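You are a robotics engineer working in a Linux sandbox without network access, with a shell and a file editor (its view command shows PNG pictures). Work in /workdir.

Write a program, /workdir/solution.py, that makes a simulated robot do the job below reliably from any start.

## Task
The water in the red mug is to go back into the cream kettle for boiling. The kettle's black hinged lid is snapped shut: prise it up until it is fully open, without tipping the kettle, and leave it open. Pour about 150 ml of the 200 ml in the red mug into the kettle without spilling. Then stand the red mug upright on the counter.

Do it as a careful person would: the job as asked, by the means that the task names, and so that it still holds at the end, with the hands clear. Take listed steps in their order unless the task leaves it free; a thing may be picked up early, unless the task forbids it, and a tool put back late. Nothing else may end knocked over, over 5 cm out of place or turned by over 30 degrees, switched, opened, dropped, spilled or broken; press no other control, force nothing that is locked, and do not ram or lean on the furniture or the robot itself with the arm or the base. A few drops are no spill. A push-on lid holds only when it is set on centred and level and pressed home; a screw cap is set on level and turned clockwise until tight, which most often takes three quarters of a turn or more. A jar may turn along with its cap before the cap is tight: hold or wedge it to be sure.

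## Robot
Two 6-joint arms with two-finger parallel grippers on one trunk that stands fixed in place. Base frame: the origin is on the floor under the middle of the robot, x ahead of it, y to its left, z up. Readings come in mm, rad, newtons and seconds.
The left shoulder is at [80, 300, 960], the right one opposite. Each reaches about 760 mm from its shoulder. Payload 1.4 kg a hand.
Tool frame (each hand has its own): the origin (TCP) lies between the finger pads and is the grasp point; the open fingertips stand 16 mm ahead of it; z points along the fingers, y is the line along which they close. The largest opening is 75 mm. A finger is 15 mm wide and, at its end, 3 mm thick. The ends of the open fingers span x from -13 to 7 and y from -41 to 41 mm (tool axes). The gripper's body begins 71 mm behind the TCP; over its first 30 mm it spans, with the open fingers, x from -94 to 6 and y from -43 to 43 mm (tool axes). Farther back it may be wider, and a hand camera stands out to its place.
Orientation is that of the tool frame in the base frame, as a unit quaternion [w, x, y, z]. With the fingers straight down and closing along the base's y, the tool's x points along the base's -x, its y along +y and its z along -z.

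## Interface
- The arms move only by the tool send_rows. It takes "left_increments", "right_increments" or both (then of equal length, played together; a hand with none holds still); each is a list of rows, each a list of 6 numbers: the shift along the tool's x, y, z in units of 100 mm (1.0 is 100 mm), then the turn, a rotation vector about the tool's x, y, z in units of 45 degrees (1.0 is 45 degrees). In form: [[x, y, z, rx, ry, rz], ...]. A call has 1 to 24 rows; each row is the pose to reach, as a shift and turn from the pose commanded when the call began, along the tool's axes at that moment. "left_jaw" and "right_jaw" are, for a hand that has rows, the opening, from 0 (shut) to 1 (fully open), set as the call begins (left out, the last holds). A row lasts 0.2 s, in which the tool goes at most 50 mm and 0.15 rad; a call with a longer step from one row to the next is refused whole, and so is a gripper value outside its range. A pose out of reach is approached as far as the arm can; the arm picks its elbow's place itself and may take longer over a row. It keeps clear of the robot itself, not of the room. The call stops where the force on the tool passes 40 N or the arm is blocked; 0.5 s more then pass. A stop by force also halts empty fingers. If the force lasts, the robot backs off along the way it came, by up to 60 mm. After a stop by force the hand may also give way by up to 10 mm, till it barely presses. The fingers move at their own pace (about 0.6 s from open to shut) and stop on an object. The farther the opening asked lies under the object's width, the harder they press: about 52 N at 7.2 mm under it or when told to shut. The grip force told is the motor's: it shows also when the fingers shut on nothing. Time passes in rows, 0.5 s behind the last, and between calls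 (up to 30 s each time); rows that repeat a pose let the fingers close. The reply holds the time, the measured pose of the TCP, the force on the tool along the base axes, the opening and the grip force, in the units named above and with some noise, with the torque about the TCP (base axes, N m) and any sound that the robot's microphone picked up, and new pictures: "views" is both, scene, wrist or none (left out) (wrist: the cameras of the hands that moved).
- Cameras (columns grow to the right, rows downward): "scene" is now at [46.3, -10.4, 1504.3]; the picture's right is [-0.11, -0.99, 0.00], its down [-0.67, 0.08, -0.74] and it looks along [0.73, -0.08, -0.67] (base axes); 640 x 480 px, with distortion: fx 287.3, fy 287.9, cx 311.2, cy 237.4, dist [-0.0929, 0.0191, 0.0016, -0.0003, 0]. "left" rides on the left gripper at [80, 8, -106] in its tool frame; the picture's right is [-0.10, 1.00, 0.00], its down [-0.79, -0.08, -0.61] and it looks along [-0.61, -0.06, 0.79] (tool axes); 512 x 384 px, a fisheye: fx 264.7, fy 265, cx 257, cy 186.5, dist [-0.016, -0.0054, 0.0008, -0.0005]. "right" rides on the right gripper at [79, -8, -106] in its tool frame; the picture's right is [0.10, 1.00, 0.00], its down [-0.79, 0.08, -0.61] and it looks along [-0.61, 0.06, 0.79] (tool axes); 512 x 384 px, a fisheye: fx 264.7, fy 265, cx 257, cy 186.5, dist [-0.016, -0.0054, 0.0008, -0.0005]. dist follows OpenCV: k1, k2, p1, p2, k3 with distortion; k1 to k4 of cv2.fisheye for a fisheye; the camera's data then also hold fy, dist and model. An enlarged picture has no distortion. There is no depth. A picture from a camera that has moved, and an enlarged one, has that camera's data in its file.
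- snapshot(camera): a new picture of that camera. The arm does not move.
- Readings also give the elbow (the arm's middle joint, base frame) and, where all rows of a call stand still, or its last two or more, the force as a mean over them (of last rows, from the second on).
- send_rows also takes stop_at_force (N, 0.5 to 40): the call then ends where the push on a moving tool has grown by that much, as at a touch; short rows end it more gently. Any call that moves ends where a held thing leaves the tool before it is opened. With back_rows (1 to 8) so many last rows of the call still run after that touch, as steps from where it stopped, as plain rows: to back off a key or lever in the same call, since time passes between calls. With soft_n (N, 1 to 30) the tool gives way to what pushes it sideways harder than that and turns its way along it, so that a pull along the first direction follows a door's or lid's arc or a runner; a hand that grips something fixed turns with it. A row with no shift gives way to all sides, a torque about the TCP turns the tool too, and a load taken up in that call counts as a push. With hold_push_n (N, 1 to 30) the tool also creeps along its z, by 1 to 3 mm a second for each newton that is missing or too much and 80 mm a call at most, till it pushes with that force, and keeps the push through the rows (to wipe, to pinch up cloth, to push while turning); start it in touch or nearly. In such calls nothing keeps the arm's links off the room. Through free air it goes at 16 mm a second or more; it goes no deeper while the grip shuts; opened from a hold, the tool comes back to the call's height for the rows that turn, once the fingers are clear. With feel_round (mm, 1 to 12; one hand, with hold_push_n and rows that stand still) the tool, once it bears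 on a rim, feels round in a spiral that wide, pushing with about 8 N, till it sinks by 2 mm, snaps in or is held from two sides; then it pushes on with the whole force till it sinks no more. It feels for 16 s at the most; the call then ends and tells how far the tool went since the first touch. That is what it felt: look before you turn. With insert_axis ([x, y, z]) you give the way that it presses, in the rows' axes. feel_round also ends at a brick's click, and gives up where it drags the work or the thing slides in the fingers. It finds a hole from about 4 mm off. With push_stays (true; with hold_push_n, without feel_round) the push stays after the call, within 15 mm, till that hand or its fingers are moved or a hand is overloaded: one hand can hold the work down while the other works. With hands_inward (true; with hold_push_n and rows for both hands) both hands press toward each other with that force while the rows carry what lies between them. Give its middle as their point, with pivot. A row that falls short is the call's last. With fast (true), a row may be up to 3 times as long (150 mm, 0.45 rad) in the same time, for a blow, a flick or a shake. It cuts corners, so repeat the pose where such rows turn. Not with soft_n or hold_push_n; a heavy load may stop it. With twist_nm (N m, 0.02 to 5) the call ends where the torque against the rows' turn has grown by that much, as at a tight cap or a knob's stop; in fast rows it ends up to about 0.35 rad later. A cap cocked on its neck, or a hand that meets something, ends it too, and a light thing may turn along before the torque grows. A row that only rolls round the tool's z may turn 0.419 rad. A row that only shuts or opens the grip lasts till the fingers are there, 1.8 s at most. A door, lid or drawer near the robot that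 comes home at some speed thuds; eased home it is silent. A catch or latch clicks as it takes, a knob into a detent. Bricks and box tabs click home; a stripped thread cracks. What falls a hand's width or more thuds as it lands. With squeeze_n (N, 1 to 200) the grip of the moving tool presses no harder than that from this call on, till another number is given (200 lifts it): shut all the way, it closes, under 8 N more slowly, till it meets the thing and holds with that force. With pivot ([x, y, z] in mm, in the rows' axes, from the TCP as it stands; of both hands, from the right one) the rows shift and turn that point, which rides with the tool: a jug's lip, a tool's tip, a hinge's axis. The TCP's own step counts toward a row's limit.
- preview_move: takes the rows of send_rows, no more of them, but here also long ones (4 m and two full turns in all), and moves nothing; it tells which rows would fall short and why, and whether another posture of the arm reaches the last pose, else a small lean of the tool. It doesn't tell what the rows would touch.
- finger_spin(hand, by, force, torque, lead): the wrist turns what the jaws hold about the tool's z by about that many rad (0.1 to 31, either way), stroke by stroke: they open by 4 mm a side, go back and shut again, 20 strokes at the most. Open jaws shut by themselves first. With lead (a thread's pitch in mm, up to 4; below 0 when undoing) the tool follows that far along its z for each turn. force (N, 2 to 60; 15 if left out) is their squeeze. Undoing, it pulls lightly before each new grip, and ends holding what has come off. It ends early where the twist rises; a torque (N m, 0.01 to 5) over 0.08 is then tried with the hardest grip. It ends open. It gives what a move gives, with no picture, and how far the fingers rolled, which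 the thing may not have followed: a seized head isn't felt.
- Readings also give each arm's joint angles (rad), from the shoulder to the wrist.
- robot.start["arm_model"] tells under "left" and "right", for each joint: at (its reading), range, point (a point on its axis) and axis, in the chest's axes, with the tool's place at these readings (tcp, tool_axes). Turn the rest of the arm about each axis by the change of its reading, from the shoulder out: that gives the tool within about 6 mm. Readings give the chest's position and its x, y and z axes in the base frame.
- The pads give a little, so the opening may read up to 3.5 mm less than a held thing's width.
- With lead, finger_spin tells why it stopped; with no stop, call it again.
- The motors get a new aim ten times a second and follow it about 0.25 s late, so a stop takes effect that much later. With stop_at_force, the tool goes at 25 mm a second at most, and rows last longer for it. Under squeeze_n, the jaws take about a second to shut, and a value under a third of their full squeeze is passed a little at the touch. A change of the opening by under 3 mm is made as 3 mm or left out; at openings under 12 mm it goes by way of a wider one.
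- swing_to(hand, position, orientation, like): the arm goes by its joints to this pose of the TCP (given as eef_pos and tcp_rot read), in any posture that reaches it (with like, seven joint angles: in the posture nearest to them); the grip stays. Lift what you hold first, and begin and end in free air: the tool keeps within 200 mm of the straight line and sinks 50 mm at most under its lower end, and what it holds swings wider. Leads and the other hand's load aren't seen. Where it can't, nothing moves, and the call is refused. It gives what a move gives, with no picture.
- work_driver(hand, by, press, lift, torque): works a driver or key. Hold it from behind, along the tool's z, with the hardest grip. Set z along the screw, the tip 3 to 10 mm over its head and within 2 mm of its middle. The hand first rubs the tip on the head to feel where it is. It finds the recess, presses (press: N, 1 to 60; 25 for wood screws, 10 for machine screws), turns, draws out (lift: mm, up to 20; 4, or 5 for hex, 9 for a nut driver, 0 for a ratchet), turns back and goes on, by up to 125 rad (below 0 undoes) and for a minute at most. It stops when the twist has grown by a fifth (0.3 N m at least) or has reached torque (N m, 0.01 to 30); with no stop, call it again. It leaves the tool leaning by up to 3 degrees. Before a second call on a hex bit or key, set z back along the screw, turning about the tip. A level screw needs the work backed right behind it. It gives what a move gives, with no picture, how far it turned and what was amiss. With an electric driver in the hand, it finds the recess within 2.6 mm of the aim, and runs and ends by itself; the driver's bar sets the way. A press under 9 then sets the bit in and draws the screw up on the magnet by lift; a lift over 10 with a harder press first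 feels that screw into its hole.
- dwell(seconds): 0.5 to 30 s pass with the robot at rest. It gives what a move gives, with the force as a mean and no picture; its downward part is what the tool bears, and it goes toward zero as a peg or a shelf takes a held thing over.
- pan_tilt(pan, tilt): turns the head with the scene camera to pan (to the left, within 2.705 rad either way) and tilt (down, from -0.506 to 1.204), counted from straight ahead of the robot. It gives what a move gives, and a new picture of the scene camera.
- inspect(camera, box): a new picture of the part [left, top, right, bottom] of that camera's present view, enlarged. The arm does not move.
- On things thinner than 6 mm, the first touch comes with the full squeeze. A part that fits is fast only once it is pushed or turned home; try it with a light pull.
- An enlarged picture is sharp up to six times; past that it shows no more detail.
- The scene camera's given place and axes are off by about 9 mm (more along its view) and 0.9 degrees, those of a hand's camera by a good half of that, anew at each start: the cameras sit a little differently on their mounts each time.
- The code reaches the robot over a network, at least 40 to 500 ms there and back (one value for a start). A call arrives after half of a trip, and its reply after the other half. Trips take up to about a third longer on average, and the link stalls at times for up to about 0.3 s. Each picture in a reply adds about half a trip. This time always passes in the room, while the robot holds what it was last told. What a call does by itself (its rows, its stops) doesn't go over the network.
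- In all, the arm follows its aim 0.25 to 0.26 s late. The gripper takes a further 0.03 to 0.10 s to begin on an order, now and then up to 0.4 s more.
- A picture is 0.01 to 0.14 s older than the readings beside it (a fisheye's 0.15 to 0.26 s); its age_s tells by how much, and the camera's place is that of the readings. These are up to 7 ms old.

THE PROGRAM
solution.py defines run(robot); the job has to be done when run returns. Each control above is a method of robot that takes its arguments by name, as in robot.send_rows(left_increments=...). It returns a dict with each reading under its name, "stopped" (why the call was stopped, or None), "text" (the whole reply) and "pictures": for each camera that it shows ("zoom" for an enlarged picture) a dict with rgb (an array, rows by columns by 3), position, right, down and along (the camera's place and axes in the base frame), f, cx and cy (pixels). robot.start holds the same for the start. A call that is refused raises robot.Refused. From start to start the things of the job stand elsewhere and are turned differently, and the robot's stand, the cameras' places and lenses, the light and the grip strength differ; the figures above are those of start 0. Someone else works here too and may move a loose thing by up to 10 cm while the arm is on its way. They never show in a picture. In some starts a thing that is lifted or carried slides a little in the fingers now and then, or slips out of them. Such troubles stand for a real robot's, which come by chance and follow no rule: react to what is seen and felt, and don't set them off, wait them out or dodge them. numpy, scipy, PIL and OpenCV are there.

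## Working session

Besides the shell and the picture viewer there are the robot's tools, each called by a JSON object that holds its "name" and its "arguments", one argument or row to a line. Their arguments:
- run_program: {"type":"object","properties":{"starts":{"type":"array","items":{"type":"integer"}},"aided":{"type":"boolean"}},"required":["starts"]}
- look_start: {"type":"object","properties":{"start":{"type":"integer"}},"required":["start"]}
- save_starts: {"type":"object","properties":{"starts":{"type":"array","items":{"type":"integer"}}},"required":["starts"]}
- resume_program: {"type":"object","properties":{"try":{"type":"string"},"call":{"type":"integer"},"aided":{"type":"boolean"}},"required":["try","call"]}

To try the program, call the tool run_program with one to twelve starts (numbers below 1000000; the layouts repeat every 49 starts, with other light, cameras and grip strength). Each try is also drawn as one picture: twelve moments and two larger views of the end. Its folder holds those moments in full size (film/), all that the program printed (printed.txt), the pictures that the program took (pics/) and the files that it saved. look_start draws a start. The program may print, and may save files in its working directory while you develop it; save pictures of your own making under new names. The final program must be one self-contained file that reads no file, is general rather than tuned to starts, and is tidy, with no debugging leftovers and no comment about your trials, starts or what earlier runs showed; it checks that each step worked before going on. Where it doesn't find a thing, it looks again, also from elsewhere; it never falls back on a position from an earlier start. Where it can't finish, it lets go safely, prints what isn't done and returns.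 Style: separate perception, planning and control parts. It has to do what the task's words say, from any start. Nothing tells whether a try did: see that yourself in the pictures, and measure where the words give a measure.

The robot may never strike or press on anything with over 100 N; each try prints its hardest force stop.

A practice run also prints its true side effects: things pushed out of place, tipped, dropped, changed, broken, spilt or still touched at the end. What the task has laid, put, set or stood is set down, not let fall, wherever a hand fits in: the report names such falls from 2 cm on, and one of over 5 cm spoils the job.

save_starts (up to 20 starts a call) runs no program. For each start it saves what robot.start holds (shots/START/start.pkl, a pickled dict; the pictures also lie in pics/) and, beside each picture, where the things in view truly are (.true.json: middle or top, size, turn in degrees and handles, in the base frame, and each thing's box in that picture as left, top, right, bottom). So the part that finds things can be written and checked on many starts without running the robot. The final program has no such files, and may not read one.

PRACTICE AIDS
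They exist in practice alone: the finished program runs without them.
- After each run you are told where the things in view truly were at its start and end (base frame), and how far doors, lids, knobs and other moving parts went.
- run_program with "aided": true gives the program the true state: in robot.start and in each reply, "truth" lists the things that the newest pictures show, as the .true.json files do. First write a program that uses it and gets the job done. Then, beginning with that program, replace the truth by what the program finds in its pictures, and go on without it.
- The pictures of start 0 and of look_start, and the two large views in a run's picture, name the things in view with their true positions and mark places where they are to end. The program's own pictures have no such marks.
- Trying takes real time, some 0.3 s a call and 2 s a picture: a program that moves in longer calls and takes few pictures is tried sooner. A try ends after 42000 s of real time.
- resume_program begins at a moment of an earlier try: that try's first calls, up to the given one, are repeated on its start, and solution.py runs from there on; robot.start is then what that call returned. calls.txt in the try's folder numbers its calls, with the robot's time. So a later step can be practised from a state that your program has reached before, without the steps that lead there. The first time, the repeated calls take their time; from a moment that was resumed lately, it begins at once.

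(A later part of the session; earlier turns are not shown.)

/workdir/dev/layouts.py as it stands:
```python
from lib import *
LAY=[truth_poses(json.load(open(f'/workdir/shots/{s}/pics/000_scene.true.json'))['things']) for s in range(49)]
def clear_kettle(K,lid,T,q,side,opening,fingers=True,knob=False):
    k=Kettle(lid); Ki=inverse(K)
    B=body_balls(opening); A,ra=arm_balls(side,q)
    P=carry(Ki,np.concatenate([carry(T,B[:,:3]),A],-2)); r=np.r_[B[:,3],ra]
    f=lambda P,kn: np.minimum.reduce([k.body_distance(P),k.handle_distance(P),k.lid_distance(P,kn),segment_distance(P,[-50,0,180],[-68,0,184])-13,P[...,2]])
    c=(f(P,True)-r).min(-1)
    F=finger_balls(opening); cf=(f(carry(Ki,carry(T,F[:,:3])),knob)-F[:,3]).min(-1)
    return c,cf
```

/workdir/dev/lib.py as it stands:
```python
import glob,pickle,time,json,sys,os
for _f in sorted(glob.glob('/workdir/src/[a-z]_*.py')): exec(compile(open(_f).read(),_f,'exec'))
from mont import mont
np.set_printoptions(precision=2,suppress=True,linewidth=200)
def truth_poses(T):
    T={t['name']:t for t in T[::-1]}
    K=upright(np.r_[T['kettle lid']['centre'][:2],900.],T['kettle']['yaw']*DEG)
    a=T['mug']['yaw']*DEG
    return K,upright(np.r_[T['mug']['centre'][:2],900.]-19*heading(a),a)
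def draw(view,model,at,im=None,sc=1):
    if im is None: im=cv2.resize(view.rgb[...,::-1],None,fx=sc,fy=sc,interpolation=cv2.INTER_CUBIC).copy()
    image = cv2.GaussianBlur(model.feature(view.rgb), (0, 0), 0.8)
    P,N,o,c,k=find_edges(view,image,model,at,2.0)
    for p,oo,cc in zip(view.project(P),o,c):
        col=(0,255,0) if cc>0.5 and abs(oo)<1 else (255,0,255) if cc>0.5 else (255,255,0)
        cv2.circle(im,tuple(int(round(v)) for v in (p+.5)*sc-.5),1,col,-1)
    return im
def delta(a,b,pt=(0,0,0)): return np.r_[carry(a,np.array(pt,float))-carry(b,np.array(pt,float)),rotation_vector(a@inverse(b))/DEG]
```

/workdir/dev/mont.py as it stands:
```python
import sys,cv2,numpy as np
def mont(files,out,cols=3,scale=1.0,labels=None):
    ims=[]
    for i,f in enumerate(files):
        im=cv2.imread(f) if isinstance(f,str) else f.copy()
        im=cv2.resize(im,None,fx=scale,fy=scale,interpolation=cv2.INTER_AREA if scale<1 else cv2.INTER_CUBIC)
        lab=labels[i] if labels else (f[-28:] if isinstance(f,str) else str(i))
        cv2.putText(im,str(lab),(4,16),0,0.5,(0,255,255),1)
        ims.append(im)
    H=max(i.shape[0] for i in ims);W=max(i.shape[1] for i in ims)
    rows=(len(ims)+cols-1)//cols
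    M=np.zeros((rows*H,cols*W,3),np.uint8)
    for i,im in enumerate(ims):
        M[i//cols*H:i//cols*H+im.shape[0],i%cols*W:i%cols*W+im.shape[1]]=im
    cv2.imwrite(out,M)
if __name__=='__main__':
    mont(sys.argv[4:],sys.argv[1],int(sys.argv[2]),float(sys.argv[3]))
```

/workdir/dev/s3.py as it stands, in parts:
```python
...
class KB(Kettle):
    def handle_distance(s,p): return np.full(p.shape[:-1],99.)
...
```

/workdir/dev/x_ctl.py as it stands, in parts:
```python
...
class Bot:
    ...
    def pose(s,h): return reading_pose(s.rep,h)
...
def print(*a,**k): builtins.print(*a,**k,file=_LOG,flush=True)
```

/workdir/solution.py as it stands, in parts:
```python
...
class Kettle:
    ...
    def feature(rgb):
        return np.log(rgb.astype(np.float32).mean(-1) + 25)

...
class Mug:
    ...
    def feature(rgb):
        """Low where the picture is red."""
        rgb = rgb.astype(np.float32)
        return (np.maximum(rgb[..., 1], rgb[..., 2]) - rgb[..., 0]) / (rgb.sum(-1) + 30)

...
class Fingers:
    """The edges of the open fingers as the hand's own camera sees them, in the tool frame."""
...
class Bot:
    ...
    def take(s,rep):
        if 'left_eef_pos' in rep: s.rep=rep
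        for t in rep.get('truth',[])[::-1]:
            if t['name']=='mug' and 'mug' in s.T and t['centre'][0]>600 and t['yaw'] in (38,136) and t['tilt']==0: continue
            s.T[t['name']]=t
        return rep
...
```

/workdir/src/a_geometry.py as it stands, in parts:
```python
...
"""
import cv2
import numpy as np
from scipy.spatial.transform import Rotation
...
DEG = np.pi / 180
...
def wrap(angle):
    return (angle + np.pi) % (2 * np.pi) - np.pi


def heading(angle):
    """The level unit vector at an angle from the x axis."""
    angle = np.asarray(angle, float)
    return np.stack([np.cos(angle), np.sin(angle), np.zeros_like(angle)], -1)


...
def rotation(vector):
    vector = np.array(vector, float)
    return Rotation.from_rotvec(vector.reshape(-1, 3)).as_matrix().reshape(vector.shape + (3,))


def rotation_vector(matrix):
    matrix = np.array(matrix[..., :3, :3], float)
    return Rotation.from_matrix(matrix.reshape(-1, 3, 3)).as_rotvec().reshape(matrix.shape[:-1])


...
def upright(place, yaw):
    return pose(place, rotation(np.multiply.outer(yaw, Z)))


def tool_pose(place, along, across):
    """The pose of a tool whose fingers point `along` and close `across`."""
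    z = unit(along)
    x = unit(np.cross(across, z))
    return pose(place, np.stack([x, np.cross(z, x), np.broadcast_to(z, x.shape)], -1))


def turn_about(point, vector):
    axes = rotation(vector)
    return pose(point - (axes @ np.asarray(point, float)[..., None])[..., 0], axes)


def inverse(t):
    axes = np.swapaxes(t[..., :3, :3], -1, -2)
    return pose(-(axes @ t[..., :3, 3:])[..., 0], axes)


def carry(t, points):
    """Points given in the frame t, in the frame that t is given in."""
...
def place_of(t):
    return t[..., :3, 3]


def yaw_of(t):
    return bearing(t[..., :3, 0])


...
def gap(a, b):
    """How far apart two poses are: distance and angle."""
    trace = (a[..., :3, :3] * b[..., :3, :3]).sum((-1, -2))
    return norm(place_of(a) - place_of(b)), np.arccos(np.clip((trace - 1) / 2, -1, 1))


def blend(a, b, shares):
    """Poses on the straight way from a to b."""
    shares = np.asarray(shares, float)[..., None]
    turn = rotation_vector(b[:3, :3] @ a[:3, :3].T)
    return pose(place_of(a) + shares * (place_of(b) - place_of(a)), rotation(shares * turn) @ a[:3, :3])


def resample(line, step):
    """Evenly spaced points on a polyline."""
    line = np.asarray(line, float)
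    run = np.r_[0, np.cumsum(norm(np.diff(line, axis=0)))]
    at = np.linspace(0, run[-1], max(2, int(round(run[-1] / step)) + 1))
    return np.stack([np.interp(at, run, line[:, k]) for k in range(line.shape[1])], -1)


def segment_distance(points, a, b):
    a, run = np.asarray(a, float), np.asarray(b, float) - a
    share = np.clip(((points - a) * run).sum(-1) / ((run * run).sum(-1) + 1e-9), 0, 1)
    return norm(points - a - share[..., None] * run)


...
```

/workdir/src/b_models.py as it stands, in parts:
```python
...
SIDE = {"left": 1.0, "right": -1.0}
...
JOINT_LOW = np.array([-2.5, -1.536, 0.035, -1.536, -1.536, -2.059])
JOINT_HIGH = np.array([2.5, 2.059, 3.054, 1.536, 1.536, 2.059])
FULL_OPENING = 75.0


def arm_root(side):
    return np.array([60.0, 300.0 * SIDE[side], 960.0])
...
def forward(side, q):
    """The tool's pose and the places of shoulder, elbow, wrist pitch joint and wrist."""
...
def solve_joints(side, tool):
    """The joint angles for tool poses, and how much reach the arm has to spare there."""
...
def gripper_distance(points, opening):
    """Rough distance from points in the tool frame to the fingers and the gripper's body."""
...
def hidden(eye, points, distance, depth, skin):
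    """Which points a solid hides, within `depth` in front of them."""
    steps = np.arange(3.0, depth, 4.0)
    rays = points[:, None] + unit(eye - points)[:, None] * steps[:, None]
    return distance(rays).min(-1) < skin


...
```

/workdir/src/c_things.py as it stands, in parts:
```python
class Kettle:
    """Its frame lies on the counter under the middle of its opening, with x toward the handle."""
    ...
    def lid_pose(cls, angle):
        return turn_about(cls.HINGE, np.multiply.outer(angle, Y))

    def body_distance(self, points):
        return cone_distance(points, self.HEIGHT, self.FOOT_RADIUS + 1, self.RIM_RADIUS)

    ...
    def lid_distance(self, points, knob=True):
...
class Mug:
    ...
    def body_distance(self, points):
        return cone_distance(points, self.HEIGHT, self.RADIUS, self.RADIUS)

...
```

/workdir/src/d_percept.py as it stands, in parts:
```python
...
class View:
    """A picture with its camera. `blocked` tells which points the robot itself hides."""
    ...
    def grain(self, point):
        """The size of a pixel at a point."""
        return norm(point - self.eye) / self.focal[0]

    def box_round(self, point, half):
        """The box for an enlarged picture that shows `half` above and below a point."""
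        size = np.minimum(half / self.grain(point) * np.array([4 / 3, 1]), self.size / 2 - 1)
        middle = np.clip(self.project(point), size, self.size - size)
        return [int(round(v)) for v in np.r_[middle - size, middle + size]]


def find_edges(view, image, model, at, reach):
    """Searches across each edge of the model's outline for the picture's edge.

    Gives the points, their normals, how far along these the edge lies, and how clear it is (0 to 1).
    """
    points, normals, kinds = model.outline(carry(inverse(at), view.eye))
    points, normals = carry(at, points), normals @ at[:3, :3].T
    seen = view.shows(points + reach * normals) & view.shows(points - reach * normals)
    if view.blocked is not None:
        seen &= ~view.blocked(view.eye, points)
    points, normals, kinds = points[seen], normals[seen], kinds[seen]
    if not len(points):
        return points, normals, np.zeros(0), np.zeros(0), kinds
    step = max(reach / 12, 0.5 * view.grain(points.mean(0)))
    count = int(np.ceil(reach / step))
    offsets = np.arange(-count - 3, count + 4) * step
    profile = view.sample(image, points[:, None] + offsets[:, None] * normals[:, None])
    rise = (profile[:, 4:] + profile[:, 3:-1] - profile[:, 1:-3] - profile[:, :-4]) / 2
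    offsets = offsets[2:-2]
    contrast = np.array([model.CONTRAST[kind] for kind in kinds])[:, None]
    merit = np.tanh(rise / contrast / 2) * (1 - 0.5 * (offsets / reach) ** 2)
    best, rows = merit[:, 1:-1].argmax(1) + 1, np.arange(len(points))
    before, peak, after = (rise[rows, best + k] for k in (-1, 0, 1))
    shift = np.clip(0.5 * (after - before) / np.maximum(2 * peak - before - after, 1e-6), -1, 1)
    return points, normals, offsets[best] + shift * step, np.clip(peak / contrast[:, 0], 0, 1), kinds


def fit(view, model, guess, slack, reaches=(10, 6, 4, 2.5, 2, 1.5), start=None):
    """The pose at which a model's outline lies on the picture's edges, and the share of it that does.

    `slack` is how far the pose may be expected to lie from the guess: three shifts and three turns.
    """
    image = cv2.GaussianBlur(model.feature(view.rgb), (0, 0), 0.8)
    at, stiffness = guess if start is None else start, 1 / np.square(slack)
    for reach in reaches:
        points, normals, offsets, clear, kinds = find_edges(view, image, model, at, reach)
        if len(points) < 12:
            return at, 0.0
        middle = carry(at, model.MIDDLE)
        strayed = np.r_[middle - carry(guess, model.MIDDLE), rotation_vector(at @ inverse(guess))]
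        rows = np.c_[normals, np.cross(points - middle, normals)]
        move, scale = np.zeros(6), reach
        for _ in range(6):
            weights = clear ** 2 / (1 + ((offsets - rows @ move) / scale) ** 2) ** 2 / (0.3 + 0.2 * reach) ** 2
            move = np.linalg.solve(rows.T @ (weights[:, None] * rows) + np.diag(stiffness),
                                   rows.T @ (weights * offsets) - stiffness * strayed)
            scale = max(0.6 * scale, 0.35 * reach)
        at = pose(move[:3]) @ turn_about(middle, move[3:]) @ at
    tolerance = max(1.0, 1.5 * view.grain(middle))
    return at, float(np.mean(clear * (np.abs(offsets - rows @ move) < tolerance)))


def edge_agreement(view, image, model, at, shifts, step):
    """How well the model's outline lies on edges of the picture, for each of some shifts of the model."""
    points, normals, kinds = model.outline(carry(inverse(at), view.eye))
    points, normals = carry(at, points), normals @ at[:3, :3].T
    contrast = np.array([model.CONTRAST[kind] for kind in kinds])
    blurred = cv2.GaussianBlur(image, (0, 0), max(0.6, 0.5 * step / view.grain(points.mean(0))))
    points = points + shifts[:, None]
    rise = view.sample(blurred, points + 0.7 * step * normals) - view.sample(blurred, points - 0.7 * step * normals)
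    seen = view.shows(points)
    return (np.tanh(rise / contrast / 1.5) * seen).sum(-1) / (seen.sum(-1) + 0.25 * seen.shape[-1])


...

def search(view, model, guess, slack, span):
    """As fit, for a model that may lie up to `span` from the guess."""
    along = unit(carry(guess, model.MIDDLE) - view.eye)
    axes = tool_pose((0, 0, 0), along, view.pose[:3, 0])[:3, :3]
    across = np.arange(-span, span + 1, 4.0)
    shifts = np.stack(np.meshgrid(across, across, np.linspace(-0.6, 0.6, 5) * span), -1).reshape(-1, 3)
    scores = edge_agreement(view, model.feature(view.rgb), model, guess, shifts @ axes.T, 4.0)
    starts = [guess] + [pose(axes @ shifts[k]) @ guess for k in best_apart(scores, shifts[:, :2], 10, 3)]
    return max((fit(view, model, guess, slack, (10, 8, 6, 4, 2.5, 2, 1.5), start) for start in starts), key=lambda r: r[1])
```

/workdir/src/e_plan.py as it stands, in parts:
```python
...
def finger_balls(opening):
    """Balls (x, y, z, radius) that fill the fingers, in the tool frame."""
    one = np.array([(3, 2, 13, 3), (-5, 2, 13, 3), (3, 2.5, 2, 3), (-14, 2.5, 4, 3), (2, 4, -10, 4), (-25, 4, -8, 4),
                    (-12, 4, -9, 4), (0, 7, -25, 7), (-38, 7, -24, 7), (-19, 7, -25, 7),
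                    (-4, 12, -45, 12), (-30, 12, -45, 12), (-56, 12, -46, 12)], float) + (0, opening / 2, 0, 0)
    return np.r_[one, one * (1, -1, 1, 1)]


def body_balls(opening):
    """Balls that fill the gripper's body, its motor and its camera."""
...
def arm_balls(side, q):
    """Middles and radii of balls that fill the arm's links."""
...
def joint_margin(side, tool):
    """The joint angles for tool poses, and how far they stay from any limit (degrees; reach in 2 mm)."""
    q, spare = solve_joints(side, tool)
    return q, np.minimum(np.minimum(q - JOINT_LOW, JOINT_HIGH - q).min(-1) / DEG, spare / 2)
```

```bash
cd /workdir; cat > dev/s7.py <<'E'
from layouts import *
def grid(*a): return [x.ravel() for x in np.meshgrid(*a,indexing='ij')]
def side_pose(place,az,pit): return tool_pose(place,heading(az)*np.cos(pit)[:,None]-np.sin(pit)[:,None]*Z,heading(az+np.pi/2))
def mug_at(tilt,head,ax,ay,lift):
    h=np.interp(tilt,[0,30*DEG,46*DEG,75*DEG],[115,75,52,28])+lift
    lip=np.stack([ax,ay,196+h],-1)-np.interp(tilt,[0,46*DEG,75*DEG],[30,18,12])*heading(head)
    return upright(lip,head)@pose((0,0,0),rotation(tilt*Y))@pose((-38,0,-95))
ring=np.concatenate([np.c_[heading(np.arange(12)*30*DEG)[:,:2]*37,np.full(12,z)] for z in (3,33,63,92)])
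head,ax,ay,lift,dl,pit=grid(np.arange(0,360,10)*DEG,(-12.,0,-22),(0.,),(0.,20,40),np.arange(50,311,10)*DEG,np.array([10,15,20,25,30])*DEG)
G=side_pose(61*heading(dl)+60*Z,dl+np.pi,pit)
k=Kettle(82*DEG); cl=np.full(len(head),99.); TT=[]
for t in np.array([38,56,75])*DEG:
    Mp=mug_at(t,head,ax,ay,lift); T=Mp@G; TT.append(T)
    B=np.r_[body_balls(14),finger_balls(14)]; P=np.concatenate([carry(T,B[:,:3]),carry(Mp,ring)],-2); r=np.r_[B[:,3],np.full(48,3)]
    d=np.minimum.reduce([k.body_distance(P),k.handle_distance(P),k.lid_distance(P),segment_distance(P,[-50,0,180],[-68,0,184])-13])
    cl=np.minimum(cl,(d-r).min(-1))
ok=cl>18; print(ok.sum(),len(cl)); TT=[T[ok] for T in TT]; head,ax,lift,dl,pit,cl=[a[ok] for a in (head,ax,lift,dl,pit,cl)]
for s,(K,M) in enumerate(LAY):
    out=[]; worst=-99
    for side in SIDE:
        m=np.min([joint_margin(side,K@T)[1] for T in TT],0); sc=m
        i=np.argmax(np.where(np.abs(pit-25*DEG)<.01,sc,-99)); worst=max(worst,sc[i]); Q=np.array([solve_joints(side,K@T[i])[0] for T in TT])/DEG
        out.append(f'{side[0]} '+' '.join(f'{sc[pit==p].max():3.0f}' for p in np.unique(pit))+f' | l{lift[i]:2.0f} a{ax[i]:3.0f} d{dl[i]/DEG%360:3.0f} h{wrap(head[i])/DEG:4.0f} {Q[0].round().astype(int)[2:]} {Q[2].round().astype(int)[2:]}')
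    if worst<22: print(s,place_of(K)[:2].astype(int),round(yaw_of(K)/DEG),*out,sep='\t')
E
dev/r s7
```

```text
8588 43740
18	[525 163]	-173	l  38  33  21  20  10 | l40 a-12 d290 h -10 [ 64  23 -67  56] [101 -63 -67  40]	r  23  11   1 -13 -21 | l40 a-12 d 60 h  20 [ 14  21  49 -36] [ 47 -46  49 -39]
19	[598 156]	134	l  44  31  31  17   9 | l40 a-12 d 60 h  20 [ 57   4  59 -38] [ 83 -71  58 -29]	r  28  23  16   9   2 | l 0 a-22 d 70 h  20 [ 44   9  -1 -36] [ 75 -37  -2 -68]
23	[597 210]	178	l  17   1  -0 -14 -28 | l40 a-22 d240 h  80 [ 14  78 -17  56] [35 61 17 77]	r  -4 -17 -26 -39 -47 | l40 a-12 d 60 h  20 [ 14  17  38 -35] [ 14 -25  40 -46]
24	[569 244]	-175	l  20  13  11  -2  -7 | l40 a-22 d240 h  80 [ 14  81 -14  54] [50 58 21 73]	r -10 -23 -33 -46 -54 | l40 a-12 d 60 h  20 [ 14  17  42 -35] [ 14 -27  43 -43]
```

```bash
cd /workdir; cat > dev/v3.py <<'E'
from lib import *
ims=[]
for s in (7,12,3,6):
    L=pickle.load(open(f'runs/008_start{s}/log.pkl','rb')); ims.append(L['lid']['rgb'][...,::-1])
for s in (17,12):
    for e in pickle.load(open(f'runs/014_start{s}/log.pkl','rb')):
        if 'open' in e: im=e['open']['rgb'][...,::-1]; h,w=im.shape[:2]; ims.append(im[:int(h*.6),int(w*.2):int(w*.8)])
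mont([cv2.resize(i,(520,390)) for i in ims],'out/v1.png',3,1)
E
dev/r v3
```

```text
(no output)
```

View /workdir/out/v1.png

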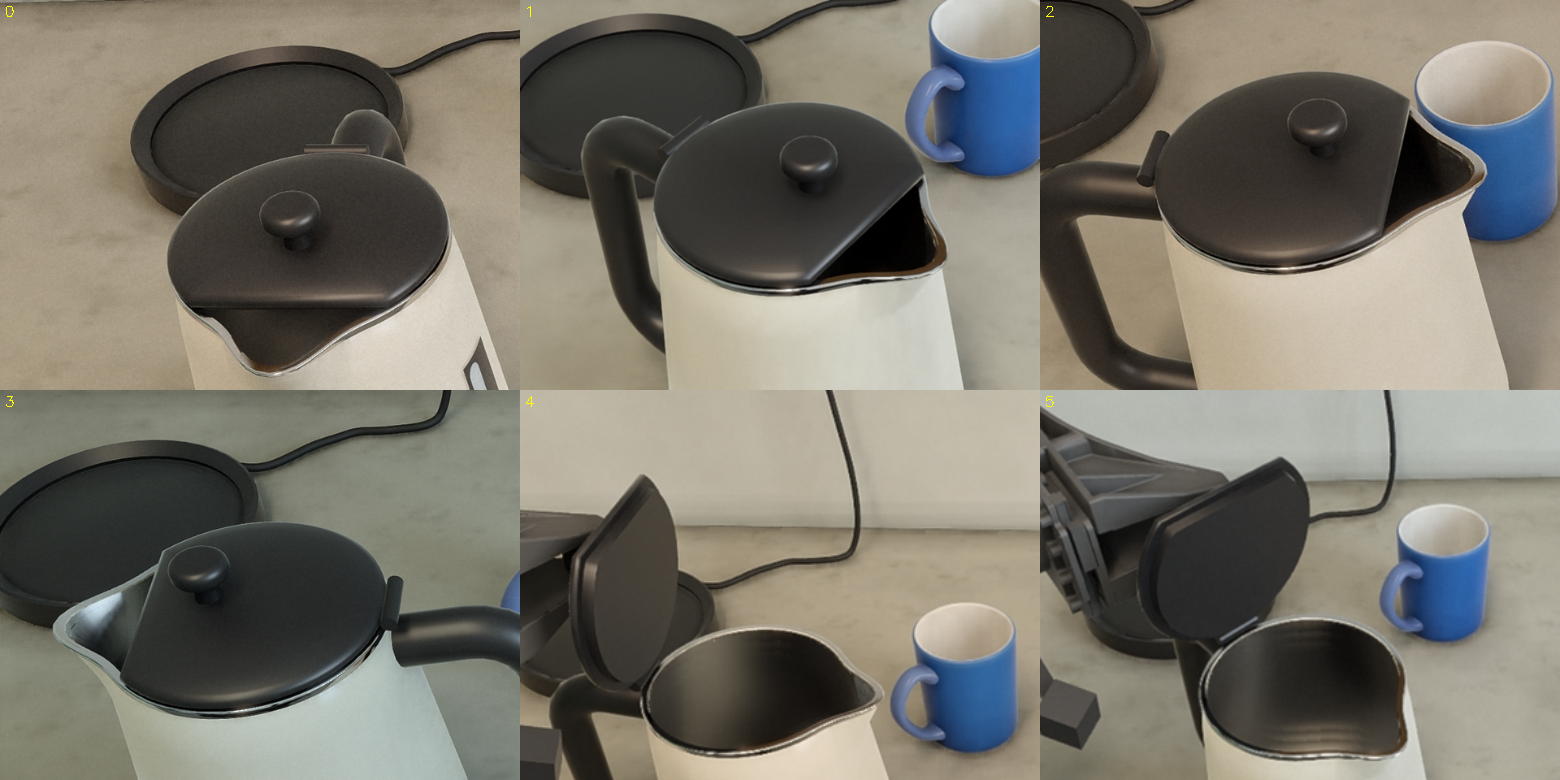

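```bash
cd /workdir; grep -h STOPPED runs/018_start17/trace.txt | cut -c1-600
python3 - <<'E'
import re
p='src/d_percept.py'; s=open(p).read()
a=s.index('def fit('); b=s.index('def edge_agreement')
s=s[:a]+'''class Sighting(NamedTuple):
    """Where a model was found, the share of its outline that lies on edges, and how firmly these fix it."""
    pose: np.ndarray
    score: float
    firmness: np.ndarray


def spread_of(shift, tilt=0.0, yaw=0.0, height=None):
    """The covariance of a pose: three shifts and three turns."""
    return np.diag(np.square([shift, shift, shift if height is None else height, tilt, tilt, yaw]) + 1e-8)


def offset_of(at, guess, middle):
    """The shift of a middle point and the turn that lead from one pose to another."""
    return np.concatenate([carry(at, middle) - carry(guess, middle), rotation_vector(at @ inverse(guess))], -1)


def fit(view, model, guess, spread, reaches=(10, 6, 4, 2.5, 2, 1.5), start=None):
    """Finds the pose at which a model's outline lies on the picture's edges, given a guess and its spread."""
    image = cv2.GaussianBlur(model.feature(view.rgb), (0, 0), 0.8)
    at, stiffness = guess if start is None else start, np.linalg.inv(spread)
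    for reach in reaches:
        points, normals, offsets, clear = find_edges(view, image, model, at, reach)
        if len(points) < 12:
            return Sighting(at, 0.0, np.zeros((6, 6)))
        middle, strayed = carry(at, model.MIDDLE), offset_of(at, guess, model.MIDDLE)
        rows = np.c_[normals, np.cross(points - middle, normals)]
        move, scale = np.zeros(6), reach
        for _ in range(6):
            weights = clear ** 2 / (1 + ((offsets - rows @ move) / scale) ** 2) ** 2 / (0.3 + 0.2 * reach) ** 2
            firmness = rows.T @ (weights[:, None] * rows)
            move = np.linalg.solve(firmness + stiffness, rows.T @ (weights * offsets) - stiffness @ strayed)
            scale = max(0.6 * scale, 0.35 * reach)
        at = pose(move[:3]) @ turn_about(middle, move[3:]) @ at
    tolerance = max(1.0, 1.5 * view.grain(middle))
    return Sighting(at, float(np.mean(clear * (np.abs(offsets - rows @ move) < tolerance))), firmness)


'''+s[b:]
s=s.replace("return points, normals, np.zeros(0), np.zeros(0), kinds","return points, normals, np.zeros(0), np.zeros(0)").replace("np.clip(peak / contrast[:, 0], 0, 1), kinds","np.clip(peak / contrast[:, 0], 0, 1)")
s=s.replace("def search(view, model, guess, slack, span):","def search(view, model, guess, spread, span):").replace("return max((fit(view, model, guess, slack, (10, 8, 6, 4, 2.5, 2, 1.5), start) for start in starts), key=lambda r: r[1])","return max((fit(view, model, guess, spread, (10, 8, 6, 4, 2.5, 2, 1.5), start) for start in starts),\n               key=lambda sighting: sighting.score)")
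s+='''

class Posture:
    """An arm's kinematics, with what its camera has shown of how the true pose differs from the read one.

    A Kalman filter holds an offset for each joint, and a shift and turn of the tool that drift as it moves.
    """

    def __init__(self, side):
        self.side, self.state = side, np.zeros(12)
        self.spread = np.diag(np.square(np.r_[[2.5 * DEG] * 6, [8.0] * 3, [1.0 * DEG] * 3]))

    def tool(self, q, state=None):
        state = self.state if state is None else state
        return forward(self.side, q + state[..., :6])[0] @ pose(state[..., 6:9], rotation(state[..., 9:]))

    def joints(self, tool):
        """The joint angles for tool poses, and how far they stay from any limit (in degrees, or 2 mm of reach)."""
        q, spare = solve_joints(self.side, tool @ inverse(pose(self.state[6:9], rotation(self.state[9:]))))
        q = q - self.state[:6]
        return q, np.minimum(np.minimum(q - JOINT_LOW, JOINT_HIGH - q).min(-1) / DEG, spare / 2)

    def loosen(self, shift, turn):
        self.spread[6:, 6:] += spread_of(shift, turn, turn)

    def sensitivity(self, q, point):
        """How a point that rides with the tool shifts and turns with each part of the state."""
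        tool = self.tool(q)
        return offset_of(self.tool(q, self.state + 1e-4 * np.eye(12)), tool, carry(inverse(tool), point)).T / 1e-4

    def spread_at(self, q, point):
        rows = self.sensitivity(q, point)
        return rows @ self.spread @ rows.T

    def learn(self, q, model, expected, spread, sighting):
        """Takes in that a thing, expected at a pose with this spread in all, was seen elsewhere."""
        rows, stiffness = self.sensitivity(q, carry(expected, model.MIDDLE)), np.linalg.inv(spread)
        gain = self.spread @ rows.T @ stiffness
        self.state = self.state - gain @ offset_of(sighting.pose, expected, model.MIDDLE)
        self.spread = self.spread - gain @ (spread - np.linalg.inv(stiffness + sighting.firmness / 8)) @ gain.T
'''
open(p,'w').write(s)
p='src/a_geometry.py'; s=open(p).read()
s=s.replace('import cv2\n','from typing import NamedTuple\n\nimport cv2\n'); open(p,'w').write(s)
p='dev/lib.py'; s=open(p).read()
s=s.replace('P,N,o,c,k=','P,N,o,c='); open(p,'w').write(s)
E
cat > src/g_control.py <<'E'


# ======================================================================================
# Control
# ======================================================================================

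class Trouble(Exception):
    """A step did not work."""


class Arm:
    """One arm with its gripper and camera. Its poses are true ones, as far as they are known."""
    STIFFNESS = np.array([80.0, 80.0, 80.0, 10.0, 10.0, 10.0]) * 1000  # N mm / rad

    def __init__(self, robot, side):
        self.robot, self.side, self.posture = robot, side, Posture(side)
        self.mount = None
        self.load = (0.0, np.zeros(3))  # weight, and its middle in the tool frame
        self.trim = np.zeros(6)
        self.take_readings(robot.start)
        self.command = self.aim = self.q

    def take_readings(self, reply):
        w, x, y, z = reply[self.side + "_tcp_rot"]
        self.read = pose(reply[self.side + "_eef_pos"], Rotation.from_quat([x, y, z, w]).as_matrix())
        self.q = solve_joints(self.side, self.read)[0]
        self.width = reply[self.side + "_width"]

    @property
    def tool(self):
        return self.posture.tool(self.q)

    @property
    def target(self):
        return self.posture.tool(self.aim)

    def lead(self, q):
        """How far the soft joints have to be commanded beyond the angles that they are to take."""
        weight, middle = self.load
        nudged = forward(self.side, q[:, None] + 1e-4 * np.r_[np.zeros((1, 6)), np.eye(6)])[0]
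        heights = carry(nudged, middle)[..., 2]
        return self.trim + weight * (heights[:, 1:] - heights[:, :1]) / 1e-4 / self.STIFFNESS

    def send(self, aims, opening=None, **options):
        """Plays joint angles, one set a row."""
        aims = np.atleast_2d(aims)
        commands = np.clip(aims + self.lead(aims), COMMAND_LOW, COMMAND_HIGH)
        if opening is not None:
            options[self.side + "_jaw"] = opening / FULL_OPENING
        before = self.tool
        while True:
            tools = forward(self.side, np.r_[[self.command], commands])[0]
            shifts, turns = gap(tools[:-1], tools[1:])
            long = np.flatnonzero((shifts > 48) | (turns > 0.145))
            if not len(long):
                break
            commands = np.insert(commands, long, (np.r_[[self.command], commands][long] + commands[long]) / 2, axis=0)
        for part in np.array_split(commands, (len(commands) + 23) // 24):
            steps = inverse(forward(self.side, self.command)[0]) @ forward(self.side, part)[0]
            rows = np.c_[place_of(steps) / 100, rotation_vector(steps) / (45 * DEG)]
            reply = self.robot.send_rows(**{self.side + "_increments": rows.tolist()}, **options)
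            self.take_readings(reply)
            self.command = part[-1]
            if reply["stopped"]:
                self.command = self.aim = self.q
                self.trim = np.zeros(6)
                raise Trouble(f"the {self.side} arm was stopped: {reply['stopped']}")
        self.aim = aims[-1]
        way = sum(part / length for part, length in zip(gap(before, self.tool), (100, 0.5)))
        self.posture.loosen(3 * np.sqrt(way), 0.5 * DEG * np.sqrt(way))
        return reply

    def play(self, path, pace, **options):
        """Goes along a dense path of joint angles at `pace` mm a row, starting and ending softly."""
        path = np.r_[[self.aim], path]
        tools = forward(self.side, path)[0]
        shifts, turns = gap(tools[:-1], tools[1:])
        run = np.r_[0, np.cumsum(np.maximum(shifts, 320 * turns) + 1e-6)]
        count = int(run[-1] / pace) + 2
        speeds = np.minimum(np.minimum(np.arange(count) + 1, count - np.arange(count)), 2)
        at = np.cumsum(speeds) / speeds.sum() * run[-1]
        return self.send(np.stack([np.interp(at, run, column) for column in path.T], -1), **options)

    def follow(self, tools, pace=20, **options):
        """Goes straight from pose to pose."""
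        return self.play(self.posture.joints(straight_path(np.r_[[self.target], tools]))[0], pace, **options)

    def move(self, tool, pace=20, **options):
        return self.follow([tool], pace, **options)

    def settle(self, tool, within=1.5, tries=4):
        """Goes to a pose close by, and makes up for what the joints stay behind."""
        self.move(tool, 10)
        for _ in range(tries):
            shift, turn = gap(self.tool, tool)
            if shift < within and turn < within * 0.5 * DEG:
                break
            self.trim = np.clip(self.trim + 0.8 * (self.aim - self.q), -TRIM_LIMIT, TRIM_LIMIT)
            self.send(self.aim)

    def set_jaws(self, opening, **options):
        self.send([self.aim] * 5, opening, **options)

    def view(self):
        """A picture of the hand's camera, whose place on the hand is checked against the fingers in it."""
        picture = self.send([self.aim] * 2, views="wrist")["pictures"][self.side]
        if self.mount is None or (self.mount.score < 0.9 and self.width > 40):
            mount = fit(View(picture, inverse(self.read)), Fingers(self.width), np.eye(4), spread_of(5, 0.01, 0.01),
                        (10, 6, 4, 2.5, 1.5, 1))
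            if self.mount is None or mount.score > self.mount.score:
                self.mount = mount
        tool, width = self.tool, self.width

        def blocked(eye, points):
            return hidden(carry(inverse(tool), eye), carry(inverse(tool), points), lambda p: gripper_distance(p, width), 400, 3)

        return View(picture, tool @ inverse(self.mount.pose) @ inverse(self.read), blocked)

    def sight(self, view, model, expected, spread, least=0.45):
        """Finds a standing thing in the hand's view, and learns from it where the hand truly is.

        Gives the thing's pose, or None if it is not seen near the expected one.
        """
        middle = carry(expected, model.MIDDLE)
        spread = spread + self.posture.spread_at(self.q, middle)
        sighting = search(view, model, expected, spread, np.clip(3 * np.sqrt(np.diag(spread)[:3].max()), 12, 60))
        if sighting.score < least:
            return None
        relative = inverse(self.tool) @ sighting.pose
        self.posture.learn(self.q, model, expected, spread, sighting)
        found = self.tool @ relative
        return upright(carry(found, model.MIDDLE) - model.MIDDLE, yaw_of(found))
E
cat >> src/b_models.py <<'E'
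E
python3 - <<'E'
p='/workdir/src/b_models.py'; s=open(p).read()
s=s.replace("FULL_OPENING = 75.0\n","FULL_OPENING = 75.0\nCOMMAND_LOW, COMMAND_HIGH = np.maximum(JOINT_LOW + 0.01, [-9, -9, 22 * DEG, -9, -9, -9]), JOINT_HIGH - 0.01\nTRIM_LIMIT = np.array([2, 2, 2, 6, 6, 6]) * DEG\n")
open(p,'w').write(s)
p='/workdir/src/a_geometry.py'; s=open(p).read()
s=s.replace('''def resample(''','''def straight_path(poses, step=10.0):
    """Poses close together on straight ways from each of some poses to the next, without the first."""
    shifts, turns = gap(poses[:-1], poses[1:])
    counts = (np.maximum(shifts, 250 * turns) / step).astype(int) + 1
    return np.concatenate([blend(a, b, np.arange(1, n + 1) / n) for a, b, n in zip(poses[:-1], poses[1:], counts)])


def resample(''')
open(p,'w').write(s)
E
cat > dev/x_dbg.py <<'E'


import pickle,builtins
np.set_printoptions(precision=1,suppress=True,linewidth=220)
_LOG=open('trace.txt','w'); LOG=[]; TRUTH={}; LAST={}
def trace(*a): builtins.print(*a,file=_LOG,flush=True)
def delta(a,b,pt=(0,0,0)): return np.r_[carry(a,np.array(pt,float))-carry(b,np.array(pt,float)),rotation_vector(a@inverse(b))/DEG]
def _take(rep):
    if 'clock' in rep and 'left_width' in rep: LAST.update(rep)
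    for t in rep.get('truth',[])[::-1]:
        if t['name']=='mug' and t['centre'][0]>600 and t['yaw'] in (38,136) and t['tilt']==0 and t['centre'][0]%5==0: continue
        TRUTH[t['name']]=t
    extra=[l for l in rep.get('text','').split('\n') if not l.startswith(('left_','right_','clock','chest','head','left joints','right joints')) and 'picture' not in l]
    if extra and 'left_width' in rep: trace('   TEXT',rep.get('clock'),[e[:220] for e in extra])
    return rep
class Spy:
    def __init__(s,r): s._r=r; s.start=_take(r.start); s.Refused=r.Refused
    def __getattr__(s,n):
        f=getattr(s._r,n); return lambda **k:_take(f(**k))
def trueK(): t=TRUTH['kettle']; return upright(np.r_[t['centre'][:2],900.]-28.5*heading(t['yaw']*DEG),t['yaw']*DEG)
def trueM(): a=TRUTH['mug']['yaw']*DEG; return upright(np.r_[TRUTH['mug']['centre'][:2],900.]-19*heading(a),a)
_search=search
def search(view,model,guess,spread,span):
    r=_search(view,model,guess,spread,span)
    trace('   look',type(model).__name__,round(r.score,2),'span',round(span),'off',delta(r.pose,guess,model.MIDDLE))
    LOG.append(dict(rgb=view.rgb,view={k:v for k,v in view.__dict__.items() if k not in('rgb','blocked')},model=type(model).__name__,lid=getattr(model,'lid',0),guess=guess,found=r.pose,score=r.score,truth=dict(TRUTH),clock=LAST.get('clock')))
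    return r
_send=Arm.send; SENT=[]
def send(s,*a,**k):
    r=_send(s,*a,**k); SENT.append(dict(side=s.side,q=s.q,cmd=s.command,aim=s.aim,F=r[s.side+'_force'],M=r[s.side+'_moment'],load=s.load,raw=r[s.side+'_joint angles'],state=s.posture.state)); return r
Arm.send=send
def save(): pickle.dump(dict(looks=LOG,sent=SENT),open('log.pkl','wb'))
def jmove(a,T,**k): a.play(np.linspace(a.aim,a.posture.joints(T)[0] if T.ndim==2 else T,30)[1:],42,**k)
def parkq(h): return np.array([SIDE[h]*0.9,-0.1,1.75,1.3,0,0])
def park(a):
    p=place_of(a.tool)
    if p[2]<950: a.move(pose([min(p[0]-30,300),p[1],p[2]+20],a.tool[:3,:3]),40)
    jmove(a,parkq(a.side))
E
cat > dev/mk.sh <<'E'
#!/bin/bash
cat /workdir/src/[a-h]_*.py /workdir/dev/x_dbg.py /workdir/dev/$1 > /workdir/solution.py
E
cat > dev/s8.py <<'E'
from layouts import *
def grid(*a): return [x.ravel() for x in np.meshgrid(*a,indexing='ij')]
def blade(tip,slope,skew,sg):
    u=np.sin(slope)[:,None]*X+np.cos(slope)[:,None]*Z; v=np.cos(slope)[:,None]*X-np.sin(slope)[:,None]*Z
    return tool_pose(tip,np.cos(skew)[:,None]*v+np.sin(skew)[:,None]*Y,sg[:,None]*u)@pose((1,0,-18))
skew,sg=grid(np.arange(-70,71,10)*DEG,(1,-1))
TT=[blade(tip,np.full(len(sg),sl*DEG),skew,sg) for tip,sl in (((-55,0,212),50),((-33,0,182),50),((-26,0,202),15),((0,0,255),10),((40,0,275),10))]
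for s,(K,M) in enumerate(LAY):
    out=[]
    for side in SIDE:
        sc=np.full(len(sg),99.)
        for T,lid in zip(TT,(0,0,5,50,82)):
            q,m=joint_margin(side,K@T); c,cf=clear_kettle(K,lid*DEG,K@T,q,side,0); sc=np.minimum.reduce([sc,m,c])
        eff=np.abs(skew+20*DEG*sg)
        ok=sc>6; i=np.argmin(np.where(ok,eff,9))
        out.append(f'{side[0]} skew {skew[i]/DEG:4.0f} sg {sg[i]:2d} eff {eff[i]/DEG:3.0f} m {sc[i]:3.0f}' if ok.any() else f'{side[0]} none {sc.max():4.0f}'.ljust(32))
    print(s,place_of(K)[:2].astype(int),round(yaw_of(K)/DEG),*out,sep='\t')
print(TT[1][[14,15]][:,:3,0])
E
dev/r s8 | sort -t$'\t' -k3 -n
```

```text
STOPPED stopped in row 12 (right hand): the force on the tool changed by as much as was asked; the commanded pose now lies on the row's line, as far along as the tool got
24	[569 244]	-175	l none  -92                     	r none  -76                     
18	[525 163]	-173	l none  -89                     	r none  -60                     
41	[562 184]	-162	l none  -79                     	r none -118                     
48	[541 193]	-153	l none  -45                     	r none -131                     
29	[531 119]	-149	l none    4                     	r none -122                     
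31	[536 295]	-132	l none    4                     	r none -196                     
33	[526 219]	-128	l skew   60 sg -1 eff  40 m   7	r none -165                     
25	[609 172]	-101	l skew   50 sg -1 eff  30 m   7	r none  -79                     
26	[499 187]	-96	l skew   30 sg -1 eff  10 m   7	r none  -61                     
45	[538 119]	-89	l skew   30 sg -1 eff  10 m   9	r none  -50                     
5	[401 175]	-89	l skew   20 sg -1 eff   0 m   6	r none  -52                     
6	[498 212]	-87	l skew   30 sg -1 eff  10 m  18	r none  -58                     
34	[589 116]	-79	l skew   40 sg -1 eff  20 m  23	r none  -37                     
4	[541 279]	-78	l skew   30 sg -1 eff  10 m   8	r none  -55                     
28	[464 196]	-77	l skew   20 sg -1 eff   0 m  14	r none  -46                     
38	[507 163]	-73	l skew   20 sg -1 eff   0 m  20	r none  -29                     
10	[516 146]	-56	l skew   20 sg -1 eff   0 m  30	r none    6                     
39	[597 110]	-48	l skew   20 sg -1 eff   0 m  15	r skew   70 sg -1 eff  50 m  10
7	[551 188]	-2	l skew  -20 sg  1 eff   0 m  30	r skew   60 sg -1 eff  40 m   7
 [ 0. -1.  0.]]
[[ 0.  1.  0.]
44	[569 167]	2	l skew  -20 sg  1 eff   0 m  30	r none    5                     
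15	[535 145]	7	l skew  -20 sg  1 eff   0 m  30	r skew   50 sg -1 eff  30 m  14
36	[512  57]	19	l skew  -20 sg  1 eff   0 m  17	r skew   20 sg -1 eff   0 m  17
37	[566 143]	33	l skew  -20 sg  1 eff   0 m   8	r none  -16                     
14	[576  90]	54	l skew  -50 sg  1 eff  30 m  26	r none    3                     
12	[493  74]	55	l skew  -40 sg  1 eff  20 m  18	r skew  -20 sg  1 eff   0 m  19
42	[505 152]	56	l skew  -30 sg  1 eff  10 m  14	r none    0                     
46	[581  12]	68	l skew  -70 sg  1 eff  50 m  28	r skew  -30 sg  1 eff  10 m   8
32	[559 178]	69	l skew  -40 sg  1 eff  20 m   9	r none   -6                     
9	[545 -31]	77	l skew  -70 sg  1 eff  50 m   8	r skew  -30 sg  1 eff  10 m  19
21	[547 150]	80	l skew  -50 sg  1 eff  30 m  11	r skew  -50 sg  1 eff  30 m  10
35	[554 135]	82	l skew  -60 sg  1 eff  40 m  26	r skew  -50 sg  1 eff  30 m  12
17	[544 193]	83	l skew  -50 sg  1 eff  30 m  18	r none    3                     
3	[464 148]	88	l skew  -50 sg  1 eff  30 m   7	r skew  -30 sg  1 eff  10 m   8
22	[556 123]	90	l skew  -60 sg  1 eff  40 m   8	r skew  -50 sg  1 eff  30 m  13
47	[604 123]	90	l skew  -70 sg  1 eff  50 m  20	r skew  -60 sg  1 eff  40 m  10
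16	[581  45]	95	l none   -8                     	r skew  -50 sg  1 eff  30 m  16
30	[564 144]	98	l skew  -70 sg  1 eff  50 m  21	r skew  -60 sg  1 eff  40 m  17
11	[542 172]	100	l skew  -60 sg  1 eff  40 m   6	r skew  -60 sg  1 eff  40 m  16
27	[551  63]	101	l none   -7                     	r skew  -50 sg  1 eff  30 m  19
40	[539 282]	102	l skew  -50 sg  1 eff  30 m   7	r none  -19                     
13	[565  78]	103	l none   -9                     	r skew  -50 sg  1 eff  30 m  10
1	[446  49]	115	l none  -84                     	r skew  -40 sg  1 eff  20 m  21
2	[541 171]	120	l none  -13                     	r skew  -70 sg  1 eff  50 m  20
8	[544 208]	121	l none   -2                     	r skew  -70 sg  1 eff  50 m   9
0	[580 157]	127	l none  -50                     	r none    2                     
19	[598 156]	134	l none  -80                     	r none  -13                     
43	[519 122]	135	l none  -89                     	r skew  -70 sg  1 eff  50 m  23
20	[581  94]	143	l none  -92                     	r none   -9                     
23	[597 210]	178	l none  -93                     	r none  -64                     
```

```bash
cd /workdir; cat > dev/e7.py <<'E'
def grid(*a): return [x.ravel() for x in np.meshgrid(*a,indexing='ij')]
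def blade(pivot,slope,length,skew,sg):
    skew,sg=np.asarray(skew)[...,None],np.asarray(sg)[...,None]
    u=np.sin(slope)*X+np.cos(slope)*Z; v=np.cos(slope)*X-np.sin(slope)*Z
    way=skew+20*DEG*sg
    tip=np.array([pivot[0],0,pivot[1]])+length*v+(length-14)*np.tan(way*0.8)*Y
    return tool_pose(tip,np.cos(skew)*v+np.sin(skew)*Y,sg*u)@pose((1,0,-18))
def clear_kettle(K,lid,T,q,side,opening):
    k=Kettle(lid); Ki=inverse(K)
    B=body_balls(opening); A,ra=arm_balls(side,q)
    P=carry(Ki,np.concatenate([carry(T,B[:,:3]),A],-2)); r=np.r_[B[:,3],ra]
    return (np.minimum.reduce([k.body_distance(P),k.handle_distance(P),k.lid_distance(P),segment_distance(P,[-50,0,180],[-68,0,184])-13,P[...,2]])-r).min(-1)
def run(robot):
    robot=Spy(robot); A={h:Arm(robot,h) for h in SIDE}
    for a in A.values(): park(a)
    robot.pan_tilt(pan=0.0,tilt=0.85); K=K0=trueK()
    skew,sg=grid(np.arange(-70,71,5)*DEG,(1,-1)); best=None
    for h,a in A.items():
        sc=np.full(len(sg),99.)
        for (p,sl,L),lid in zip((((-55.5,196),50,-15),((-55.5,196),50,25),((-55,200),12,25),((-25,255),10,25),((15,275),10,25)),(0,0,5,50,82)):
            T=K@blade(p,sl*DEG,L,skew,sg); q,m=a.posture.joints(T); sc=np.minimum.reduce([sc,m,clear_kettle(K,lid*DEG,T,q,h,0)])
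        val=np.minimum(sc,10)*5-np.abs(skew/DEG+20*sg); i=np.argmax(val)
        if best is None or val[i]>best[0]: best=val[i],a,skew[i],sg[i],sc[i]
    _,a,skew,sg,sc=best; trace('plan',a.side,skew/DEG,sg,sc)
    B=lambda p,sl,L: K@blade(p,sl*DEG,L,skew,sg)
    def st(t=''):
        k=TRUTH['kettle']; trace(t,'lid',TRUTH['kettle lid']['now'],'tilt',k['tilt'],'slid',delta(inverse(K0)@trueK(),np.eye(4))[[0,1,5]],'F',np.array(LAST[a.side+'_force'])@K[:3,:3],'M',round(np.array(LAST[a.side+'_moment'])@K[:3,1],2),'tip',carry(inverse(K)@a.tool,np.array([-1,0,18.])),'lag',rotation_vector(a.tool@inverse(a.target))@K[:3,:3]/DEG)
    def look(sp=2):
        nonlocal K
        r=a.sight(a.view(),Kettle(),K,spread_of(sp,0,0.03,0))
        if r is not None: K=r
    P=B((-55.5,196),50,-15)
    jmove(a,np.array([SIDE[a.side]*0.4,-0.5,1.7,0.7,0,0]))
    jmove(a,pose((0,0,40))@P@pose((0,0,-70))); look(4); a.set_jaws(0)
    a.move(B((-55.5,196),50,-40)); look()
    a.settle(B((-55.5,196),50,-12)); look(); a.settle(B((-55.5,196),50,-12)); st('ready')
    for L in (5,15,25): a.move(B((-55.5,196),50,L),5); st(L)
    look(); st('in'); 
    pic=robot.inspect(camera='scene',box=View(robot.snapshot(camera='scene')['pictures']['scene']).box_round(carry(K,np.array([-30,0,200.])),70)); LOG.append(dict(rgb=pic['pictures']['zoom']['rgb']))
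    for sl in (44,38,32,26,20,14,8): a.move(B((-55.5,196+(50-sl)/10),sl,26),8); st(('slope',sl))
    if TRUTH['kettle lid']['now']>3:
        a.move(B((-48,202),8,26),5); st('deeper')
        for al in (15,30,45,60,70,78,82,86):
            tip=carry(Kettle.lid_pose(al*DEG),np.array([-22,0,187.])); a.move(B((tip[0]-25,tip[2]+3),8,26),10); st(('arc',al))
            if TRUTH['kettle lid']['now']>81.5: break
        a.move(pose(-40*K[:3,0])@a.target); st('off')
    save()
E
dev/mk.sh e7.py
```

```text
(no output)
```

{"name": "run_program", "arguments": {
  "starts": [44,45,21],
  "aided": true
}}

```text
start 44: the program ran to its end; ended at 56 s after 38 calls; force stops 0; side effects: none; picture: runs/019_start44/film.png
truly, at the start (base frame, mm): kettle lid middle [569.0, 167.0, 1099.0], turned to -0.0 degrees (shut 0.0, open 82.0); mug middle [649.0, -170.0, 947.0], turned 116.0 degrees; kettle middle [597.0, 167.0, 998.0], turned 2.0 degrees; tea counter top [660.0, -50.0, 900.0], turned -90.0 degrees; sponge middle [600.0, 480.0, 916.0]; kettle switch middle [624.0, 71.0, 922.0], turned to -0.0 degrees (shut 0.0, open 14.0); left tea cupboard door middle [495.0, 345.0, 477.0], turned to 0.0 degrees (shut 0.0, open 100.0); parts carton middle [648.0, -394.0, 533.0], turned -93.0 degrees
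truly, at the end (base frame, mm): kettle lid middle [626.0, 168.0, 1156.0], turned to 81.9 degrees (shut 0.0, open 82.0); mug middle [649.0, -170.0, 947.0], turned 116.0 degrees; kettle middle [604.0, 167.0, 998.0], turned 2.0 degrees; tea counter top [660.0, -50.0, 900.0], turned -90.0 degrees; kettle switch middle [631.0, 71.0, 922.0], turned to 0.0 degrees (shut 0.0, open 14.0); mug middle [850.0, 86.0, 947.0], turned 136.0 degrees
truly, parts that move: kettle lid turns from 0 (shut) to 82 (open) degrees: -0 at the start, -0 to 81.9 on the way, 81.9 at the end; kettle switch turns from 0 (shut) to 14 (open) degrees: -0 at the start, -0 to -0 on the way, 0 at the end; left tea cupboard door turns from 0 (shut) to 100 (open) degrees: 0 at the start, 0 to 0 on the way, 0 at the end

start 45: the program ran to its end; ended at 58 s after 38 calls; force stops 0; side effects: none; picture: runs/019_start45/film.png
truly, at the start (base frame, mm): kettle lid middle [538.0, 119.0, 1099.0], turned to -0.0 degrees (shut 0.0, open 82.0); mug middle [594.0, -216.0, 947.0], turned -10.0 degrees; kettle middle [537.0, 91.0, 998.0], turned -89.0 degrees; tea counter top [560.0, -150.0, 900.0], turned -90.0 degrees; sponge middle [500.0, 380.0, 916.0]; kettle switch middle [441.0, 65.0, 922.0], turned to -0.0 degrees (shut 0.0, open 14.0); left tea cupboard door middle [395.0, 245.0, 477.0], turned to 0.0 degrees (shut 0.0, open 100.0); middle tea cupboard door middle [395.0, -230.0, 477.0], turned to 0.0 degrees (shut 0.0, open 100.0); mug middle [750.0, -303.0, 947.0], turned 38.0 degrees
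truly, at the end (base frame, mm): kettle lid middle [539.0, 68.0, 1156.0], turned to 82.0 degrees (shut 0.0, open 82.0); mug middle [594.0, -216.0, 947.0], turned -10.0 degrees; kettle middle [538.0, 90.0, 998.0], turned -90.0 degrees; tea counter top [560.0, -150.0, 900.0], turned -90.0 degrees; kettle switch middle [441.0, 65.0, 922.0], turned to 0.0 degrees (shut 0.0, open 14.0); mug middle [750.0, 17.0, 947.0], turned 136.0 degrees; sponge middle [500.0, 380.0, 916.0]; kettle base middle [800.0, 218.0, 911.0], turned -90.0 degrees; kettle base plug middle [963.0, 30.0, 1160.0], turned -90.0 degrees
truly, parts that move: kettle lid turns from 0 (shut) to 82 (open) degrees: -0 at the start, -0 to 82 on the way, 82 at the end; kettle switch turns from 0 (shut) to 14 (open) degrees: -0 at the start, -0 to -0 on the way, 0 at the end; left tea cupboard door turns from 0 (shut) to 100 (open) degrees: 0 at the start, 0 to 0 on the way, 0 at the end; middle tea cupboard door turns from 0 (shut) to 100 (open) degrees: 0 at the start, 0 to 0 on the way, 0 at the end

start 21: the program ran to its end; ended at 69 s after 42 calls; force stops 0; side effects: none; picture: runs/019_start21/film.png
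truly, at the start (base frame, mm): kettle lid middle [547.0, 150.0, 1099.0], turned to -0.0 degrees (shut 0.0, open 82.0); mug middle [520.0, -120.0, 947.0], turned -143.0 degrees; kettle middle [552.0, 178.0, 998.0], turned 80.0 degrees; tea counter top [560.0, -50.0, 900.0], turned -90.0 degrees; sponge middle [500.0, 480.0, 916.0]; left tea cupboard door middle [395.0, 345.0, 477.0], turned to 0.0 degrees (shut 0.0, open 100.0); mug middle [750.0, -197.0, 947.0], turned 38.0 degrees
truly, at the end (base frame, mm): kettle lid middle [561.0, 211.0, 1156.0], turned to 81.9 degrees (shut 0.0, open 82.0); mug middle [520.0, -120.0, 947.0], turned -143.0 degrees; kettle middle [559.0, 189.0, 998.0], turned 83.0 degrees; tea counter top [560.0, -50.0, 900.0], turned -90.0 degrees; sponge middle [500.0, 480.0, 916.0]; mug middle [750.0, 123.0, 947.0], turned 136.0 degrees; kettle base middle [800.0, 318.0, 911.0], turned -90.0 degrees; kettle base plug middle [963.0, 130.0, 1160.0], turned -90.0 degrees; kettle base cord middle [935.0, 152.0, 973.0]
truly, parts that move: kettle lid turns from 0 (shut) to 82 (open) degrees: -0 at the start, -0 to 81.9 on the way, 81.9 at the end; left tea cupboard door turns from 0 (shut) to 100 (open) degrees: 0 at the start, 0 to 0 on the way, 0 at the end
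```

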